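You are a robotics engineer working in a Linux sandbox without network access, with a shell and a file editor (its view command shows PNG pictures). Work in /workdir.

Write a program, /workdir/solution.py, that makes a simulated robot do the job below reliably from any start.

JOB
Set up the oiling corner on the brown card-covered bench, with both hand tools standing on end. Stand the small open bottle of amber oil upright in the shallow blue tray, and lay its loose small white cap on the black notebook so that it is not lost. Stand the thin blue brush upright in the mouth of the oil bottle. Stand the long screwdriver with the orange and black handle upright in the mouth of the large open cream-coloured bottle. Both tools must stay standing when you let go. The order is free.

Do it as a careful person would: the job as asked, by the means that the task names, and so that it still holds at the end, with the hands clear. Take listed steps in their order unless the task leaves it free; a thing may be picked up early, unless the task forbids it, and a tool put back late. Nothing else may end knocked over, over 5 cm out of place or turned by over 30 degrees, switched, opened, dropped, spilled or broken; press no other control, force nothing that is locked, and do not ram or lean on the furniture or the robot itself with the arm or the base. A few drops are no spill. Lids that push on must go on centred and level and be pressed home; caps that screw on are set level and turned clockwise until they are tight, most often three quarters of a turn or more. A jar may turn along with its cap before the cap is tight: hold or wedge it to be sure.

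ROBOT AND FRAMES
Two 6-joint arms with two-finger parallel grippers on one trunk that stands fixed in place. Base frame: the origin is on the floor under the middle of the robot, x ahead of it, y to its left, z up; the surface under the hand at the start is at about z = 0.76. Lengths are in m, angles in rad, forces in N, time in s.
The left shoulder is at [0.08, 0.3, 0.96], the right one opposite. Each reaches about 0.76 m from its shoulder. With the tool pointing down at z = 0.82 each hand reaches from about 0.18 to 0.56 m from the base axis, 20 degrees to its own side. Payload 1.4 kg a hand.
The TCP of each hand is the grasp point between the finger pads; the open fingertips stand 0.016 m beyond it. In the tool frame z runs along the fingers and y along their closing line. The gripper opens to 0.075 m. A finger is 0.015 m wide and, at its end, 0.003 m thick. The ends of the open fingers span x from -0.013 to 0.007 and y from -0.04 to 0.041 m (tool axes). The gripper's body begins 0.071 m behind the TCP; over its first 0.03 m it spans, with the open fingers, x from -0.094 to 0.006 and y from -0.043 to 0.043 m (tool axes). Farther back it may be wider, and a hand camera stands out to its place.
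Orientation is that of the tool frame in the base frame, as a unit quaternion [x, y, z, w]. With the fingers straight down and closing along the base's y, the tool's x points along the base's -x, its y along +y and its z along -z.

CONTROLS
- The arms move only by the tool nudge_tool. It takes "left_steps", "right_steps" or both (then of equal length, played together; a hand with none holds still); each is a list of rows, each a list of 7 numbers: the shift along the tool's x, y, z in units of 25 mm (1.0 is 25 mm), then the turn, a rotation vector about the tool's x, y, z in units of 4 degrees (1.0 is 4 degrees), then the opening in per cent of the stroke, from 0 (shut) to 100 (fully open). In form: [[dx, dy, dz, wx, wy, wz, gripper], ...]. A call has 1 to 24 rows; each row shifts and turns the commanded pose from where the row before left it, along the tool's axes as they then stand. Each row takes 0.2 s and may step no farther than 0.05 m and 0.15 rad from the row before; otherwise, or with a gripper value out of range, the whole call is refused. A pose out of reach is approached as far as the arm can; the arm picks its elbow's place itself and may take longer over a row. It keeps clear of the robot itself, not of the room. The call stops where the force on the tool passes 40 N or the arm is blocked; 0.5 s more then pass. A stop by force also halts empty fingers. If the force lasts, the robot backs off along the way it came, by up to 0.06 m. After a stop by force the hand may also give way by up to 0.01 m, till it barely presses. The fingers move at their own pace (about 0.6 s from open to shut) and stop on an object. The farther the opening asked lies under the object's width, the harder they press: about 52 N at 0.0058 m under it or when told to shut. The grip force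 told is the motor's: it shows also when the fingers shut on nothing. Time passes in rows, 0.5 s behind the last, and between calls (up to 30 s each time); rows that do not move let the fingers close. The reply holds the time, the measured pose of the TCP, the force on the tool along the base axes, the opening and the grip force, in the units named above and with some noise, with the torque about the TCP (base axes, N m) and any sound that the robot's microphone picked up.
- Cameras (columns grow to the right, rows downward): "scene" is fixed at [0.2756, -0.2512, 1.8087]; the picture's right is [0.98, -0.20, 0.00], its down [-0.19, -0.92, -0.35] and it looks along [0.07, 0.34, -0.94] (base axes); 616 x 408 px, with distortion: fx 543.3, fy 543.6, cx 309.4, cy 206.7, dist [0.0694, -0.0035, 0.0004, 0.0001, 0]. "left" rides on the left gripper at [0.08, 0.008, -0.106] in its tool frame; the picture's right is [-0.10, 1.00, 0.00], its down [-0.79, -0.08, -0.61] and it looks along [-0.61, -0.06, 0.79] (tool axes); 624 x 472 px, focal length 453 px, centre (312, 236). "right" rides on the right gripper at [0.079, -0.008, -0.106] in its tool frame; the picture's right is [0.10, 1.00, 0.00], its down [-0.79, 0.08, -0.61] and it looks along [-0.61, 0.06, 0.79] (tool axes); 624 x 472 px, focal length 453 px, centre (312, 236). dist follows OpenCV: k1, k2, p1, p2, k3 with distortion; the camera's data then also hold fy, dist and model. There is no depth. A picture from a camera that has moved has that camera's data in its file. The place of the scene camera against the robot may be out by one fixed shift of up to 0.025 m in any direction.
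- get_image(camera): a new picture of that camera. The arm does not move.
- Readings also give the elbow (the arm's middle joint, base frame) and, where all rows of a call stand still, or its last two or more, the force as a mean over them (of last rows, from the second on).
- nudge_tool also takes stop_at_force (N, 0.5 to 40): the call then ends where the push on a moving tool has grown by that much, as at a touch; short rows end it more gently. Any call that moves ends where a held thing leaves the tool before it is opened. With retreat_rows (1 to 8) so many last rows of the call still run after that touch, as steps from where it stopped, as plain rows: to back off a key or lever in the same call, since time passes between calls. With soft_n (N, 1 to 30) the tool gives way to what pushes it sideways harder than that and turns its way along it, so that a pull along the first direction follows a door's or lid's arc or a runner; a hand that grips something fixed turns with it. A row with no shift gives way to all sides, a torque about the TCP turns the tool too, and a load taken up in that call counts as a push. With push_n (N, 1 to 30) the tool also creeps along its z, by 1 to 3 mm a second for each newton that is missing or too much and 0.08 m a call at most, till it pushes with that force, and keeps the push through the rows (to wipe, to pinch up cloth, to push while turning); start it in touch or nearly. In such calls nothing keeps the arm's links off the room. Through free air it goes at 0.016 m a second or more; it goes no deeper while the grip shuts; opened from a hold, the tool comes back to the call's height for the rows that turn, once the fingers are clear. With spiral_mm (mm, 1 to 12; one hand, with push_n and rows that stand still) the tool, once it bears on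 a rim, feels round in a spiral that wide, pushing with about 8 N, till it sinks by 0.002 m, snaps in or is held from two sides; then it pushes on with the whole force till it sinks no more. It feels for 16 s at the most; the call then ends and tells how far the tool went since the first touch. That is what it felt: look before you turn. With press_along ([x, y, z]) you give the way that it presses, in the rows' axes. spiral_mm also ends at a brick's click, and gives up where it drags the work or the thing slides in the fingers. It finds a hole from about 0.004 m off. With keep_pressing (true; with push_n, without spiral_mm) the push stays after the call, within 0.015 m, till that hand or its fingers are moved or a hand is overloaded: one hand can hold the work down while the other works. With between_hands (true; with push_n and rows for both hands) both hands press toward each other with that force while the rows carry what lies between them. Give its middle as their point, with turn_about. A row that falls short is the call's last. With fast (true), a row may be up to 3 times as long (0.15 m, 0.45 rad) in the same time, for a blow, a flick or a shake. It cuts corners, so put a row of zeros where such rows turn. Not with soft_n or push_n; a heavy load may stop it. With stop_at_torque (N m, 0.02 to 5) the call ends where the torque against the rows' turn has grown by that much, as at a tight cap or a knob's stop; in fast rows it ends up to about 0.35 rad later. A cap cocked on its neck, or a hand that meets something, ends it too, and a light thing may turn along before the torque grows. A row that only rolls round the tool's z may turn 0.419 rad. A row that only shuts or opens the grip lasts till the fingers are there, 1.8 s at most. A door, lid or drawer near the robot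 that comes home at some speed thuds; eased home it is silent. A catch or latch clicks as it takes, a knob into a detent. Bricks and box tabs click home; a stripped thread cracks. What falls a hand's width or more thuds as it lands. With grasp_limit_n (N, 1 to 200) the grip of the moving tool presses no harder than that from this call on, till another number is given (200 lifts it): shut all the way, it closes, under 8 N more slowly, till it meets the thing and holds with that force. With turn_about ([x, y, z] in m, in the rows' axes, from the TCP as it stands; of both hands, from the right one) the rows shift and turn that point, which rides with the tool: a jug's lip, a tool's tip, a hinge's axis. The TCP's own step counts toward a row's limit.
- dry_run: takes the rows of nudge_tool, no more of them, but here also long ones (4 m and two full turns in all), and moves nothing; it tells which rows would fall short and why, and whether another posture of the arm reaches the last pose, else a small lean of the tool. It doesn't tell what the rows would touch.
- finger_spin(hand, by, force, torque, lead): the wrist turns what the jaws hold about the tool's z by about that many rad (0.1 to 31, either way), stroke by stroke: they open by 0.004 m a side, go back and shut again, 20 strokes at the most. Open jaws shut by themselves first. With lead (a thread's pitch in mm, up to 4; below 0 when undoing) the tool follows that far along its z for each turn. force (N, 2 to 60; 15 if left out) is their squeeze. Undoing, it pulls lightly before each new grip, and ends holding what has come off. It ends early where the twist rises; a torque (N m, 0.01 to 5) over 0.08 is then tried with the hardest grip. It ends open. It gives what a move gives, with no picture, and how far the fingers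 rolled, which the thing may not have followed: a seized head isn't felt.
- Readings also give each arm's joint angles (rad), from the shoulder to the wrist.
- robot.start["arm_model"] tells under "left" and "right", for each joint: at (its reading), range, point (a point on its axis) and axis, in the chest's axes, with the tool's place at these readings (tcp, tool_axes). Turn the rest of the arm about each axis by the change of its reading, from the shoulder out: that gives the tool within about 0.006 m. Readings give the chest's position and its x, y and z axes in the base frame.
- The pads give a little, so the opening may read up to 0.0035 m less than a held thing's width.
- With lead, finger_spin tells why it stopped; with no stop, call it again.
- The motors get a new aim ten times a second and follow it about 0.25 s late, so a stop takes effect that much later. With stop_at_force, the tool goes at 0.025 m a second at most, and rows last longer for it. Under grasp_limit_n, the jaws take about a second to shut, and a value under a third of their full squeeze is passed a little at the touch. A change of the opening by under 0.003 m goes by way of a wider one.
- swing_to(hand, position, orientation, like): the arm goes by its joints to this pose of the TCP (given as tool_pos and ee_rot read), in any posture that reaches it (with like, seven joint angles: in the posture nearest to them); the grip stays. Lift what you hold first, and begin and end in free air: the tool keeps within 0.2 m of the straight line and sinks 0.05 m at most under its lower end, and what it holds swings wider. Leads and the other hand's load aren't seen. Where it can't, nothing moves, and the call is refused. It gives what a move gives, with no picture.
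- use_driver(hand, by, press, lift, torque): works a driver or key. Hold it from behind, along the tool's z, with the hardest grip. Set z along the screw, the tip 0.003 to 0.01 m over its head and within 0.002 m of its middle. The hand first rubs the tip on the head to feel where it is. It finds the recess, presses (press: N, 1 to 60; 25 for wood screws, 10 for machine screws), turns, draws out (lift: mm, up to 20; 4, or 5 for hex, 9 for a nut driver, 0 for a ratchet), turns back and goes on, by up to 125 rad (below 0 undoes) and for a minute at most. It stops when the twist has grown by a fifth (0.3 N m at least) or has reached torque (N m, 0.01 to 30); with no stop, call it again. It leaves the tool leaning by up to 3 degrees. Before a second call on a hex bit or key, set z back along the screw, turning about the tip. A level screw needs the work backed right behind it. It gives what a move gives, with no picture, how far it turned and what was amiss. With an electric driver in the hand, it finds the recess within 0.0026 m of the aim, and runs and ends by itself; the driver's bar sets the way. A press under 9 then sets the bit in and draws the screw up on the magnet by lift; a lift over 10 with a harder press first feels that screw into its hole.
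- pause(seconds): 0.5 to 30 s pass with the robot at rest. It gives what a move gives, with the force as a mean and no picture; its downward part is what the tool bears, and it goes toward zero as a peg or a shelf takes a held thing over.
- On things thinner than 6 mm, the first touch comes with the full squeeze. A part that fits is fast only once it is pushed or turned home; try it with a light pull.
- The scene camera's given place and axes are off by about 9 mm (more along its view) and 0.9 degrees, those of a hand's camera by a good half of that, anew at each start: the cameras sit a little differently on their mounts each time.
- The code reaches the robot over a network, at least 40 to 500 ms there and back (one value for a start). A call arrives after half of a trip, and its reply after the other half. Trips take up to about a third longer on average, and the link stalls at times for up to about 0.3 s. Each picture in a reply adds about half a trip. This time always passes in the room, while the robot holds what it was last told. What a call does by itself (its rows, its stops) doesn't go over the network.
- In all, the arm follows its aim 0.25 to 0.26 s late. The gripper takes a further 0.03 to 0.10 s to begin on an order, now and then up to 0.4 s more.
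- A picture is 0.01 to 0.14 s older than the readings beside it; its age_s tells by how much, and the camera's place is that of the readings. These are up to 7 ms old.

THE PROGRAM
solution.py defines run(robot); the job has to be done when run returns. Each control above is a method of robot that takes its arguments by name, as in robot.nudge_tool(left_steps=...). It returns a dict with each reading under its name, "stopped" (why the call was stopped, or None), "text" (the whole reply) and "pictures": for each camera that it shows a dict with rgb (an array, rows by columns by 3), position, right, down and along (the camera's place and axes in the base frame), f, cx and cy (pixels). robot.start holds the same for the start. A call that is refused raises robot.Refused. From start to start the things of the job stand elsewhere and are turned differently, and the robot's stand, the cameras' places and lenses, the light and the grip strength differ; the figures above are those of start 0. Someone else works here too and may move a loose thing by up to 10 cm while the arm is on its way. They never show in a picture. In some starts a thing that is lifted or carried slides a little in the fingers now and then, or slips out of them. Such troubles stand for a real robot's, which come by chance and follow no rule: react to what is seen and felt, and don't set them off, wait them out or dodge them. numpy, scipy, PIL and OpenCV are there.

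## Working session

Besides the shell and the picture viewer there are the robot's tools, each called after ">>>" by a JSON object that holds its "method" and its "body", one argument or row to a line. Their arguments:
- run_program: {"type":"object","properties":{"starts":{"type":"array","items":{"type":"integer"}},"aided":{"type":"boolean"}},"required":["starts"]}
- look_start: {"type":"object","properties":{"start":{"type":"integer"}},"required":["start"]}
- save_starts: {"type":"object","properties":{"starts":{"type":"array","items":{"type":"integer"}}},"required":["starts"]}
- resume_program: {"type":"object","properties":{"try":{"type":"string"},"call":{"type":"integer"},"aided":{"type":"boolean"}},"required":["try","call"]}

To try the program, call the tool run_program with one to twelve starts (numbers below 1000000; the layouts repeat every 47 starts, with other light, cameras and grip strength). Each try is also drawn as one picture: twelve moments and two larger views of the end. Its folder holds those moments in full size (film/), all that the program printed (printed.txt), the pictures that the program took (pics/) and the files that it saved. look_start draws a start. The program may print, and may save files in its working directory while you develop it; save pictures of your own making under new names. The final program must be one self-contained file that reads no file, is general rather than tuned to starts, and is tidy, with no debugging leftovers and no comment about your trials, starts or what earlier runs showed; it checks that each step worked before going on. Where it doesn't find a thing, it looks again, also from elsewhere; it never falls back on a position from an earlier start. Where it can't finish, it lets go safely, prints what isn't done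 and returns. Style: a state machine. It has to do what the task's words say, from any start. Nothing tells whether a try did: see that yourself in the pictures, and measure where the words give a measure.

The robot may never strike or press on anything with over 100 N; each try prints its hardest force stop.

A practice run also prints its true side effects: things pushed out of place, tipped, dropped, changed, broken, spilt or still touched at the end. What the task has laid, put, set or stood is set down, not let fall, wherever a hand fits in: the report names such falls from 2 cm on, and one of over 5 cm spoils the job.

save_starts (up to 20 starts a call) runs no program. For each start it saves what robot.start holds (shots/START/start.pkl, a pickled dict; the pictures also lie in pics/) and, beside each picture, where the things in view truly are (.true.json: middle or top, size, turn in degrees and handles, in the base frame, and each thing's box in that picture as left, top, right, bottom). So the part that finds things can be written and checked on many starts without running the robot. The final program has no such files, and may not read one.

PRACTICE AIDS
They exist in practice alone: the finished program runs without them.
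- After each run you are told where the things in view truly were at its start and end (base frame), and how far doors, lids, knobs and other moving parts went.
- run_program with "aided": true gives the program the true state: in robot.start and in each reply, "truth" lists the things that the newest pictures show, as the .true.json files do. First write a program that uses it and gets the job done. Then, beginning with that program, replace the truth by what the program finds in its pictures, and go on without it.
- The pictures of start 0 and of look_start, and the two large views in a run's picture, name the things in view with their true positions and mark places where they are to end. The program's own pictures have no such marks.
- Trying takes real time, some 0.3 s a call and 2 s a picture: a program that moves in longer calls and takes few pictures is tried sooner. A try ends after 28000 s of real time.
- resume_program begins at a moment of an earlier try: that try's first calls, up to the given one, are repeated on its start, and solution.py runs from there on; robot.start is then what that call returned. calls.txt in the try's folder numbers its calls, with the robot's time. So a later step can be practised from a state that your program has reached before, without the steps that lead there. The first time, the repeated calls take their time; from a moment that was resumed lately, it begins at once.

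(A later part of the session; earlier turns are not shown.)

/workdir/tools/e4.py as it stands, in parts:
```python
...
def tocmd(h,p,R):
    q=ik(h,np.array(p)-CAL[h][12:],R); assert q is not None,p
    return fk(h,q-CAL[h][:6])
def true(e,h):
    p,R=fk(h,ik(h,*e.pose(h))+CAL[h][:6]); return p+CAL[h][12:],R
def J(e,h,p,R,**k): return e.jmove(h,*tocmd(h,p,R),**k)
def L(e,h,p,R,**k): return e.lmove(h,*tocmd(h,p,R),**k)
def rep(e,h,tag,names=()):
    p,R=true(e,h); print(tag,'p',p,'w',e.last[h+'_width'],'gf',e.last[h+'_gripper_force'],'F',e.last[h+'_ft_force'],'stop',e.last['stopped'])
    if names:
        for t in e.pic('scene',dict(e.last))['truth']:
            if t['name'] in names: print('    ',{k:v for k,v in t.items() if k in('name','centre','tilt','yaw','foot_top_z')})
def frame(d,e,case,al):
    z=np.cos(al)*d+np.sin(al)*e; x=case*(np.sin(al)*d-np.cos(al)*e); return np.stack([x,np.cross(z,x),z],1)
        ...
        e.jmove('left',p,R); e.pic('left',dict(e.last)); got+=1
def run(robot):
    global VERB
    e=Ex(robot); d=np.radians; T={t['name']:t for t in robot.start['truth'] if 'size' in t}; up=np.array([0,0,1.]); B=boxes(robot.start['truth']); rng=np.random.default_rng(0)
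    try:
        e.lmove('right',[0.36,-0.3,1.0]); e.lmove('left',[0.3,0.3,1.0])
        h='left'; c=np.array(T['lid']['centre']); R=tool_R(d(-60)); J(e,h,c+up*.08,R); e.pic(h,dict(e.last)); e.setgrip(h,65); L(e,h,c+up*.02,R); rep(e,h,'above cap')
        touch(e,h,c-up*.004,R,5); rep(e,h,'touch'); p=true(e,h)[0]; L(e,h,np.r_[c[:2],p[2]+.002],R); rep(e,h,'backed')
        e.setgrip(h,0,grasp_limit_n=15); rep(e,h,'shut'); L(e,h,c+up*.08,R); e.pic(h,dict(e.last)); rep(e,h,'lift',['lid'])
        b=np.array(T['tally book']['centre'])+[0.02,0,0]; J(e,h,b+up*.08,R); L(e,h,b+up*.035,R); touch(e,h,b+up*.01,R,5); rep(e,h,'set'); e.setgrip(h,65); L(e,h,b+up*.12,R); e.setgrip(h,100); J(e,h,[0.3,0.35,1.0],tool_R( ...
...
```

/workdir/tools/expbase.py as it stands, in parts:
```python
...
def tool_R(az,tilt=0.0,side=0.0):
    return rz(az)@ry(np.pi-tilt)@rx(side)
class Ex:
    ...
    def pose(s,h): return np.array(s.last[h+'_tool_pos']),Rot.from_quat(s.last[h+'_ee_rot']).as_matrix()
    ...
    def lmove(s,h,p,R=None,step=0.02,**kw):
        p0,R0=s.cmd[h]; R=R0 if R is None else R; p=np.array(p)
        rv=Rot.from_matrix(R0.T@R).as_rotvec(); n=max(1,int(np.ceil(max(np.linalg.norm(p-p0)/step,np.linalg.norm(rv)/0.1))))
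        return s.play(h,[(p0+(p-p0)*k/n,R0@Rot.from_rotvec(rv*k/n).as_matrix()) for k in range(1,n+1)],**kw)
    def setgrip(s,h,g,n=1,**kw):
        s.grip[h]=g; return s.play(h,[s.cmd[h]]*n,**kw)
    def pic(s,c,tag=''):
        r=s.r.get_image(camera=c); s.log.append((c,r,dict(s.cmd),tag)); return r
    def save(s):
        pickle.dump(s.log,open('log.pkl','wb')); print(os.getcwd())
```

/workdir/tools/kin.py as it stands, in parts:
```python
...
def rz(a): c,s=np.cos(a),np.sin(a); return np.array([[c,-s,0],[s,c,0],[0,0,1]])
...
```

View /workdir/viz/a.png

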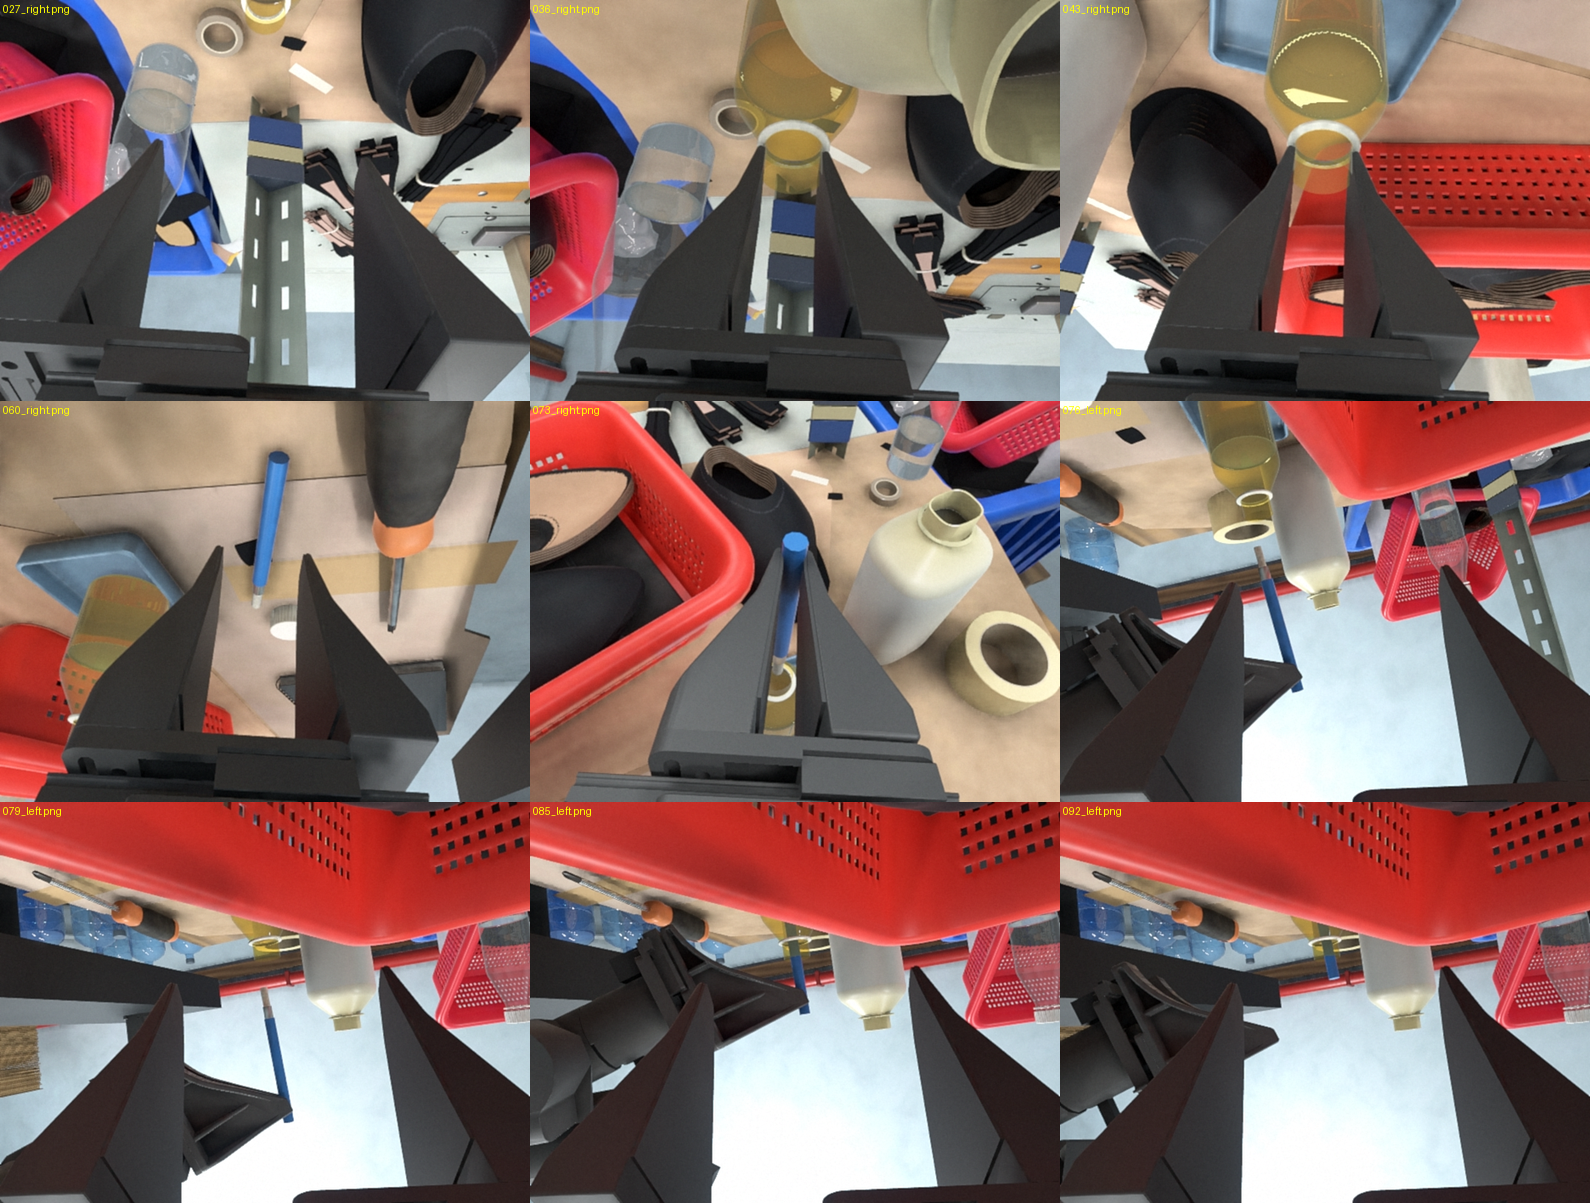

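```bash
cd /workdir; python3 - <<'E'
s=open('tools/e4.py').read()
s=s[:s.index('def run(robot)')]+'''
def settle(e,h,p,R,n=3):
    pd,Rd=tocmd(h,p,R)
    for i in range(n):
        pr,Rr=e.pose(h); pc,Rc=e.cmd[h]; print('   err',((pr-pd)*1e3).round(1),np.degrees(Rot.from_matrix(Rr@Rd.T).as_rotvec()).round(2))
        e.lmove(h,pc+pd-pr,Rd@Rr.T@Rc)
    pr,Rr=e.pose(h); print('   err',((pr-pd)*1e3).round(1),np.degrees(Rot.from_matrix(Rr@Rd.T).as_rotvec()).round(2))
def sd(e):
    t=[x for x in e.pic('scene',dict(e.last))['truth'] if x['name']=='cross screwdriver'][0]; c=np.array(t['centre']); d=c-np.array(t['handles'][0]); d/=np.linalg.norm(d)
    print('    sd',c,'dir',d,'tilt',t['tilt'],t['yaw'],t['foot_top_z']); return c,d
def run(robot):
    e=Ex(robot); d=np.radians; up=np.array([0,0,1.]); h='right'; e.grip[h]=0; M=np.array([0.458,-0.124,0.932]); g=np.array([0,0,.006])
    try:
        Ri=frame(-up,rz(d(-40))[:,0],-1,d(80)); H=M+up*.177-Ri@g
        J(e,h,[0.3,-0.05,1.05],tool_R(d(60),d(20))); J(e,h,[0.33,-0.03,1.1],Ri); L(e,h,H,Ri); settle(e,h,H,Ri); e.pic(h,dict(e.last)); c,dv=sd(e)
        J(e,'left',[0.45,0.08,1.03],tool_R(d(-80),d(45))); e.pic('left',dict(e.last))
        H[:2]+=M[:2]-c[:2]
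        for z in(.06,.105):
            L(e,h,H-up*z,Ri,step=.01); settle(e,h,H-up*z,Ri,2); c,dv=sd(e); H[:2]+=M[:2]-c[:2]
        e.pic('left',dict(e.last)); e.pic(h,dict(e.last))
        p0,R0=e.cmd[h]
        for k in range(1,10):
            e.lmove(h,p0-up*.005*k,step=.003); rep(e,h,'down %d'%k)
            if e.last[h+'_ft_force'][2]>12: break
        sd(e); e.pic('left',dict(e.last)); e.lmove(h,e.cmd[h][0]+up*.004)
        p=true(e,h)[0]; e.setgrip(h,60); sd(e); e.setgrip(h,100); sd(e); e.pic('left',dict(e.last)); L(e,h,p-Ri[:,2]*.06,Ri,step=.01); e.last=robot.pause(seconds=3); e.pic('left',dict(e.last)); sd(e)
    finally: e.save()
'''
open('tools/e5.py','w').write(s)
E
cat tools/kin.py tools/expbase.py tools/expcol.py tools/e5.py > solution.py; python3 -m py_compile solution.py; tail -3 runs/007_start0/calls.txt
```

```text
93 125.6 s get_image
94 125.9 s get_image
95 127.7 s nudge_tool
```

>>> {"method": "resume_program", "body": {
  "try": "007_start0",
  "call": 95,
  "aided": true
}}

```text
start 0: the program crashed; ended at 142 s after 9 calls; force stops 0; side effects: tape masking was pushed out of place; screwdriver is still touched; picture: runs/008_start0/film.png
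truly, at the start (base frame, m): small oil bottle middle [0.551, -0.172, 0.809], turned -110.0 degrees; bobbin tray middle [0.42, 0.01, 0.769], turned 90.0 degrees; small lint brush middle [0.319, -0.022, 0.767], turned 71.0 degrees; cross screwdriver middle [0.25, -0.02, 0.777], turned 90.0 degrees; large glue bottle middle [0.458, -0.124, 0.846], turned 98.0 degrees; lid middle [0.32, 0.06, 0.768], turned 90.0 degrees; tally book middle [0.267, 0.268, 0.768], turned -172.0 degrees; masking tape roll middle [0.382, -0.2, 0.782], turned 90.0 degrees; shoe upper middle [0.528, 0.211, 0.829], its own corners [[0.536, 0.293, 0.813], [0.472, 0.272, 0.814], [0.517, 0.112, 0.813], [0.594, 0.137, 0.811]], 100% lying open; shoe upper middle [0.527, 0.211, 0.826], its own corners [[0.536, 0.293, 0.811], [0.472, 0.272, 0.81], [0.517, 0.112, 0.81], [0.593, 0.137, 0.809]], 100% lying open; shoe upper middle [0.527, 0.211, 0.824], its own corners [[0.536, 0.293, 0.807], [0.472, 0.272, 0.808], [0.517, 0.112, 0.807], [0.593, 0.137, 0.807]], 100% lying open; shoe upper middle [0.527, 0.211, 0.821], its own corners [[0.536, 0.293, 0.805], [0.472, 0.272, 0.805], [0.517, 0.112, 0.804], [0.593, 0.137, 0.804]], 100% lying open; shoe upper middle [0.528, 0.211, 0.818], its own corners [[0.536, 0.293, 0.802], [0.472, 0.272, 0.802], [0.518, 0.112, 0.802], [0.593, 0.137, 0.802]], 100% lying open; shoe upper middle [0.528, 0.211, 0.816], its own corners [[0.536, 0.293, 0.8], [0.473, 0.272, 0.8], [0.518, 0.112, 0.8], [0.593, 0.137, 0.8]], 100% lying open; red basket middle [0.577, 0.196, 0.814], turned 108.0 degrees; black insole board pack middle [0.577, 0.196, 0.782], turned 108.0 degrees
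truly, at the end (base frame, m): small oil bottle middle [0.418, 0.011, 0.814], turned -92.0 degrees; bobbin tray middle [0.42, 0.01, 0.769], turned 90.0 degrees; small lint brush middle [0.417, 0.009, 0.825], turned 150.0 degrees; cross screwdriver middle [0.389, -0.244, 0.863], turned -20.0 degrees; large glue bottle middle [0.458, -0.124, 0.846], turned 98.0 degrees; lid middle [0.32, 0.06, 0.768], turned 90.0 degrees; tally book middle [0.267, 0.268, 0.768], turned -172.0 degrees; masking tape roll middle [0.36, -0.275, 0.782], turned 63.0 degrees; shoe upper middle [0.526, 0.212, 0.829], its own corners [[0.536, 0.294, 0.813], [0.471, 0.275, 0.814], [0.514, 0.114, 0.813], [0.591, 0.138, 0.811]], 100% lying open; shoe upper middle [0.525, 0.212, 0.826], its own corners [[0.535, 0.294, 0.811], [0.471, 0.274, 0.81], [0.514, 0.114, 0.81], [0.59, 0.138, 0.809]], 100% lying open; shoe upper middle [0.525, 0.212, 0.824], its own corners [[0.535, 0.294, 0.808], [0.471, 0.275, 0.808], [0.514, 0.114, 0.807], [0.59, 0.138, 0.807]], 100% lying open; shoe upper middle [0.525, 0.212, 0.821], its own corners [[0.535, 0.294, 0.805], [0.471, 0.275, 0.805], [0.514, 0.114, 0.804], [0.59, 0.138, 0.804]], 100% lying open; shoe upper middle [0.526, 0.212, 0.818], its own corners [[0.535, 0.294, 0.802], [0.471, 0.275, 0.802], [0.514, 0.114, 0.802], [0.59, 0.138, 0.802]], 100% lying open; shoe upper middle [0.526, 0.212, 0.816], its own corners [[0.535, 0.294, 0.8], [0.472, 0.275, 0.8], [0.514, 0.113, 0.8], [0.59, 0.138, 0.8]], 100% lying open; red basket middle [0.575, 0.197, 0.814], turned 107.0 degrees; strap snippet middle [0.328, -0.012, 0.762], its own corners [[0.337, -0.02, 0.762], [0.333, -0.002, 0.762], [0.319, -0.004, 0.762], [0.322, -0.024, 0.762]], 100% lying open
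unreachable [ 0.3146 -0.0386  1.0936] [ 1.2483  0.7933  1.1049  2.2928  1.1221 -0.4586]
   err [-119.8   65.5  -41.5] [ 86.9   19.67 -43.6 ]
   err [ -89.5   -2.6 -165.7] [-0.34  1.07 -0.24]
   err [ -74.8 -110.6 -189.7] [ 1.66 -2.08 -1.21]
   err [ -75.8 -112.6 -190.4] [ 1.72 -2.1  -1.29]
    sd [ 0.389 -0.244  0.863] dir [ 0.0712 -0.0178 -0.9973] tilt 94 -20.0 [0.76, 0.966]
/workdir/runs/008_start0
Traceback (most recent call last):
  File "solution.py", line 163, in run
    L(e,h,H-up*z,Ri,step=.01); settle(e,h,H-up*z,Ri,2); c,dv=sd(e); H[:2]+=M[:2]-c[:2]
    ~^^^^^^^^^^^^^^^^^^^^^^^^
  File "solution.py", line 121, in L
    def L(e,h,p,R,**k): return e.lmove(h,*tocmd(h,p,R),**k)
                                          ~~~~~^^^^^^^
  File "solution.py", line 116, in tocmd
    q=ik(h,np.array(p)-CAL[h][12:],R); assert q is not None,p
                                              ^^^^^^^^^^^^^
AssertionError: [ 0.5225 -0.0002  1.05  ]
```

```bash
cd /workdir; ls; ls tools runs; wc -l tools/*
```

```text
__pycache__
pics
runs
shots
solution.py
start0
tools
viz
runs:
002_start1
004_start0
005_start0
006_start0
007_start0
008_start0

tools:
calib0.py
e1.py
e2.py
e3.py
e4.py
e5.py
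edge.py
expbase.py
expcol.py
feas.py
fing.py
fitmodel.py
ident.py
kin.py
layouts.py
m1.py
m2.py
m3.py
m4.py
mont.py
ov.py
trk.py
vk.py
   28 tools/calib0.py
   10 tools/e1.py
   29 tools/e2.py
   15 tools/e3.py
   61 tools/e4.py
   58 tools/e5.py
   35 tools/edge.py
   43 tools/expbase.py
   33 tools/expcol.py
   30 tools/feas.py
   39 tools/fing.py
   35 tools/fitmodel.py
   69 tools/ident.py
   37 tools/kin.py
   17 tools/layouts.py
   26 tools/m1.py
   20 tools/m2.py
   16 tools/m3.py
   20 tools/m4.py
   13 tools/mont.py
   41 tools/ov.py
    8 tools/trk.py
   42 tools/vk.py
  725 total
```

```bash
cd /workdir/tools; cat kin.py vk.py expbase.py expcol.py
```

```text
import numpy as np
from scipy.spatial.transform import Rotation as Rot
SIDE={'left':1.0,'right':-1.0}
UPPER,FORE,FORE_BEND,WRIST,HAND,CRANK=0.264,0.2523,0.2402,0.0735,0.1667,0.044
LO=np.array([-2.58,-1.535,0.035,-1.535,-1.535,-2.059]); HI=np.array([2.58,2.059,3.054,1.535,1.535,2.059])
def rx(a): c,s=np.cos(a),np.sin(a); return np.array([[1,0,0],[0,c,-s],[0,s,c]])
def ry(a): c,s=np.cos(a),np.sin(a); return np.array([[c,0,s],[0,1,0],[-s,0,c]])
def rz(a): c,s=np.cos(a),np.sin(a); return np.array([[c,-s,0],[s,c,0],[0,0,1]])
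def joints(hand,r):
    r=np.array(r); s=-SIDE[hand]
    return np.array([s*r[0],r[1],r[3],r[4],s*(r[5]-np.pi/2),s*r[6]])
def readings(hand,q):
    s=-SIDE[hand]
    return [s*q[0],q[1],0.0,q[2],q[3],s*q[4]+np.pi/2,s*q[5]]
def chain(hand,q):
    b=np.array([0.06,0.3*SIDE[hand],0.96]); R1=rz(q[0]); sh=b+R1[:,0]*0.02
    R2=R1@ry(q[1]); el=sh+R2[:,2]*UPPER
    R3=R1@ry(q[1]+q[2]-FORE_BEND); w1=el+R3[:,2]*FORE
    R4=R1@ry(q[1]+q[2]+q[3]); w2=w1+R4[:,2]*WRIST
    R5=R4@rx(q[4]); R=R5@rz(q[5])
    p=w2+R[:,2]*HAND+R[:,0]*CRANK
    pts=[b,sh,el,w1,w2,w2]; axes=[R1[:,2],R1[:,1],R1[:,1],R1[:,1],R4[:,0],R[:,2]]
    return p,R,pts,axes
def fk(hand,q): return chain(hand,q)[:2]
def ik(hand,p,R):
    w2=p-R[:,2]*HAND-R[:,0]*CRANK
    d=w2-np.array([0.06,0.3*SIDE[hand],0.96]); q0=np.arctan2(d[1],d[0])
    M=rz(-q0)@R
    q4=np.arcsin(np.clip(-M[1,2],-1,1)); pitch=np.arctan2(M[0,2],M[2,2])%(2*np.pi)
    q5=np.arctan2(M[1,0],M[1,1])
    u=np.hypot(d[0],d[1])-0.02-WRIST*np.sin(pitch); v=d[2]-WRIST*np.cos(pitch)
    c=(u*u+v*v-UPPER**2-FORE**2)/(2*UPPER*FORE)
    if abs(c)>=1: return None
    e=np.arccos(c); q1=np.arctan2(u,v)-np.arctan2(FORE*np.sin(e),UPPER+FORE*c)
    q2=e+FORE_BEND
    return np.array([q0,q1,q2,pitch-q1-q2,q4,q5])
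def margin(q): return -1 if q is None else float(np.min(np.minimum(q-LO,HI-q)))
import numpy as np,json
from scipy.spatial.transform import Rotation as Rot
from kin import SIDE,UPPER,FORE,FORE_BEND,WRIST,HAND,CRANK,LO,HI
def rot(axis,a):
    a=np.asarray(a,float); M=np.zeros(a.shape+(3,3)); i,j=(axis+1)%3,(axis+2)%3
    M[...,axis,axis]=1; M[...,i,i]=M[...,j,j]=np.cos(a); M[...,j,i]=np.sin(a); M[...,i,j]=-np.sin(a); return M
def vik(h,p,R):
    d=p-R[...,2]*HAND-R[...,0]*CRANK-[0.06,0.3*SIDE[h],0.96]; q0=np.arctan2(d[...,1],d[...,0]); M=rot(2,-q0)@R
    q4=np.arcsin(np.clip(-M[...,1,2],-1,1)); pitch=np.arctan2(M[...,0,2],M[...,2,2])%(2*np.pi); q5=np.arctan2(M[...,1,0],M[...,1,1])
    u=np.hypot(d[...,0],d[...,1])-0.02-WRIST*np.sin(pitch); v=d[...,2]-WRIST*np.cos(pitch)
    c=(u*u+v*v-UPPER**2-FORE**2)/(2*UPPER*FORE); e=np.arccos(np.clip(c,-1,1)); q1=np.arctan2(u,v)-np.arctan2(FORE*np.sin(e),UPPER+FORE*np.cos(e)); q2=e+FORE_BEND
    return np.stack([q0,q1,q2,pitch-q1-q2,q4,q5],-1)
LO2=LO.copy(); LO2[2]=FORE_BEND+0.25
def vmargin(q): return np.minimum(q-LO2,HI-q).min(-1)
def hand_spheres(w):
    F=np.array([[.002,-.008,.005,.004],[-.014,-.01,.005,.004],[-.002,-.028,.009,.007],[-.028,-.026,.009,.006],[-.008,-.052,.016,.013],[-.045,-.05,.015,.013],[-.085,-.068,.014,.016]])
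    S=[[x,s*(w/2+t),z,r] for x,z,r,t in F for s in(-1,1)]
    S+=[[x,y,-.084,.017] for x in(-.008,-.044,-.08) for y in(-.03,0,.03)]+[[-.044,0,-.115,.033],[-.044,0,-.145,.033],[-.044,0,-.175,.034],[.088,0,-.121,.016],[.06,0,-.121,.008],[.04,0,-.121,.008],[.02,0,-.121,.008]]
    return np.array(S)
def vspheres(h,q,w):
    R1=rot(2,q[...,0]); sh=np.array([0.06,0.3*SIDE[h],0.96])+R1[...,0]*0.02
    el=sh+(R1@rot(1,q[...,1]))[...,2]*UPPER; w1=el+(R1@rot(1,q[...,1]+q[...,2]-FORE_BEND))[...,2]*FORE
    R4=R1@rot(1,q[...,1:4].sum(-1)); w2=w1+R4[...,2]*WRIST; R=R4@rot(0,q[...,4])@rot(2,q[...,5]); p=w2+R[...,2]*HAND+R[...,0]*CRANK
    H=hand_spheres(w); C=p[...,None,:]+H[:,:3]@np.swapaxes(R,-1,-2)
    A=np.stack([w2-R4[...,0]*0.065,w2-R4[...,0]*0.04+(w1-w2)*0.5,w1]+[el+(w1-el)*t for t in(0,.25,.5,.75)],-2)
    return np.concatenate([C,A],-2),np.r_[H[:,3],.04,.04,.045,.055,.05,.045,.04]
def vclear(C,r,B):
    best=np.full(C.shape[:-2],1.0)
    for c,s,yaw,rad in B:
        d=np.abs((C-c)@rot(2,yaw))-np.array(s)/2; dxy=np.linalg.norm(np.maximum(d[...,:2]+rad,0),axis=-1)-rad
        best=np.minimum(best,(np.hypot(np.maximum(dxy,0),np.maximum(d[...,2],0))-r).min(-1))
    return best
def layout(s):
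    T={t['name']:t for t in json.load(open(f'/workdir/shots/{s}/pics/000_scene.true.json'))['things'] if 'size' in t and not(t['name']=='lid' and t['centre'][2]>.9)}
    tr=np.array(T['bobbin tray']['centre'])*[1,1,0]; g=T['large glue bottle']; gc=np.array(g['centre'])*[1,1,0]; bk=T['tally book']
    B=[((0.06,0,0.868),(0.24,0.82,0.05),0,0),((0.5,0,0.66),(2,2,0.19),0,0),((0,0,1.4),(0.06,0.06,1),0,.03),(tr+[.157,.186,.814],(.36,.28,.107),np.radians(108),.03),
       (tr+[.25,-.295,.86],(.065,.065,.186),0,.032),(tr+[.31,-.22,1.2],(.06,.08,.9),0,0),(tr+[.22,-.05,.79],(.24,.09,.07),0,.04),(tr+[-.038,-.21,.782],(.086,.086,.045),0,.043),
       (gc+[0,0,.83],(.088,.07,.14),np.radians(g['yaw']),.02),(gc+[0,0,.85],(.04,.04,.164),0,.02),(bk['centre'],bk['size'],np.radians(bk['yaw']),0)]
    return T,B
def held_frame(d,e,case,al):
    al=np.asarray(al)[...,None]; z=np.cos(al)*d+np.sin(al)*e; x=case*(np.sin(al)*d-np.cos(al)*e)
    return np.stack([x,np.cross(z,x),z],-1)
import pickle,time,os
VERB=False
np.set_printoptions(precision=4,suppress=True,linewidth=200)
def tool_R(az,tilt=0.0,side=0.0):
    return rz(az)@ry(np.pi-tilt)@rx(side)
class Ex:
    def __init__(s,robot):
        s.r=robot; s.last=robot.start; s.log=[]; s.cmd={}; s.grip={'left':100,'right':100}
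        for h in SIDE: s.cmd[h]=s.pose(h)
        s.log.append(('start',robot.start,dict(s.cmd)))
    def pose(s,h): return np.array(s.last[h+'_tool_pos']),Rot.from_quat(s.last[h+'_ee_rot']).as_matrix()
    def rows(s,h,poses):
        out=[]; p0,R0=s.cmd[h]
        for p,R in poses:
            out.append([*(R0.T@(p-p0)/0.025),*(Rot.from_matrix(R0.T@R).as_rotvec()/np.radians(4)),s.grip[h]]); p0,R0=p,R
        return [[float(x) for x in r] for r in out]
    def play(s,h,poses,**kw):
        for i in range(0,len(poses),24):
            part=poses[i:i+24]; t=time.time()
            s.last=s.r.nudge_tool(**{h+'_steps':s.rows(h,part)},**kw); s.cmd[h]=part[-1]
            p,R=s.pose(h)
            if s.last["stopped"] or VERB: print("t",s.last['time'],h,'cmd',part[-1][0],'err',p-part[-1][0],np.degrees(Rot.from_matrix(R@part[-1][1].T).as_rotvec()),'F',s.last[h+'_ft_force'],'w',s.last[h+'_width'],'stop',s.last['stopped'],'pics',list(s.last.get('pictures',{})),'%.1f'%(time.time()-t))
            if s.last['stopped']: print([l for l in s.last['text'].split('\n') if not l.startswith(('left','right','chest','time'))]); return False
        return True
    def jmove(s,h,p,R,**kw):
        q0=ik(h,*s.cmd[h]); q1=ik(h,np.array(p),R)
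        if margin(q1)<0.02: print('unreachable',p,q1); return False
        n=1
        while True:
            ps=[fk(h,q0+(q1-q0)*k/n) for k in range(n+1)]
            if all(np.linalg.norm(a[0]-b[0])<0.035 and Rot.from_matrix(a[1].T@b[1]).magnitude()<0.13 for a,b in zip(ps,ps[1:])): break
            n+=1
        return s.play(h,ps[1:],**kw)
    def lmove(s,h,p,R=None,step=0.02,**kw):
        p0,R0=s.cmd[h]; R=R0 if R is None else R; p=np.array(p)
        rv=Rot.from_matrix(R0.T@R).as_rotvec(); n=max(1,int(np.ceil(max(np.linalg.norm(p-p0)/step,np.linalg.norm(rv)/0.1))))
        return s.play(h,[(p0+(p-p0)*k/n,R0@Rot.from_rotvec(rv*k/n).as_matrix()) for k in range(1,n+1)],**kw)
    def setgrip(s,h,g,n=1,**kw):
        s.grip[h]=g; return s.play(h,[s.cmd[h]]*n,**kw)
    def pic(s,c,tag=''):
        r=s.r.get_image(camera=c); s.log.append((c,r,dict(s.cmd),tag)); return r
    def save(s):
        pickle.dump(s.log,open('log.pkl','wb')); print(os.getcwd())
CAM={'left':(np.array([0.08,0.008,-0.106]),),'right':(np.array([0.079,-0.008,-0.106]),)}
def cam_in_tool(h):
    s=SIDE[h]; M=np.array([[-0.10*s,1,0],[-0.79,-0.08*s,-0.61],[-0.61,-0.06*s,0.79]]).T
    u,_,v=np.linalg.svd(M); return CAM[h][0],u@v
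HS=np.array([[x,y,z,r] for x,z,r,ys in [(-0.003,0.008,0.01,(-.04,.04)),(-0.01,-0.02,0.018,(-.042,.042)),(-0.02,-0.05,0.028,(-.045,.045)),(-0.015,-0.088,0.025,(-.04,0,.04)),(-0.07,-0.088,0.028,(-.04,0,.04)),(-0.044,-0.13,0.04,(0,)),(0.08,-0.108,0.022,(0,)),(0.04,-0.11,0.012,(0,))] for y in ys])
def spheres(h,q):
    p,R,pts,ax=chain(h,q)
    S=[np.c_[p+HS[:,:3]@R.T,HS[:,3]]]
    b,sh,el,w1,w2,_=pts
    S.append([[*w2,0.045],[*(w2-ax[4]*0.045),0.04],[*w1,0.045]]+[[*(el+(w1-el)*t),0.05] for t in (0,.25,.5,.75)]+[[*(sh+(el-sh)*t),0.05] for t in (.5,.75)])
    return np.vstack(S)
def boxes(truth):
    B=[((0.06,0,0.885),(0.2,0.8,0.04),0),((0.5,0,0.66),(2,2,0.2),0),((0,0,1.4),(0.07,0.07,1),0)]
    tray=[t for t in truth if t['name']=='bobbin tray'][0]['centre']
    for t in truth:
        if 'size' in t: B.append((t['centre'],t['size'],np.radians(t['yaw'])))
    B.append(((tray[0]+0.157,tray[1]+0.186,0.814),(0.36,0.28,0.107),np.radians(108)))
    B.append(((tray[0]+0.27,tray[1]-0.33,0.86),(0.07,0.07,0.2),0)); B.append(((tray[0]+0.33,tray[1]-0.19,1.2),(0.08,0.08,0.9),0))
    return B
def clear(S,B):
    best=1
    for c,s,yaw in B:
        d=np.abs((S[:,:3]-c)@rz(yaw))-np.array(s)/2
        best=min(best,(np.linalg.norm(np.maximum(d,0),axis=1)+np.minimum(d.max(1),0)-S[:,3]).min())
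    return best
def pix(h,p,R,X):
    c,M=cam_in_tool(h); v=((np.atleast_2d(X)-p)@R-c)@M
    return v[:,:2]/np.maximum(v[:,2:],1e-3)*453+[312,236],v[:,2]
def free_px(u,m=30):
    x,y=u[:,0],u[:,1]
    return (x>m)&(x<624-m)&(y>m)&((y<190-m)|((x>190+m)&(x<425-m)&(y<390-m)))
def path_ok(h,q0,q1,B,m=0.02):
    return all(clear(spheres(h,q0+(q1-q0)*t),B)>m for t in np.linspace(0,1,15))
```

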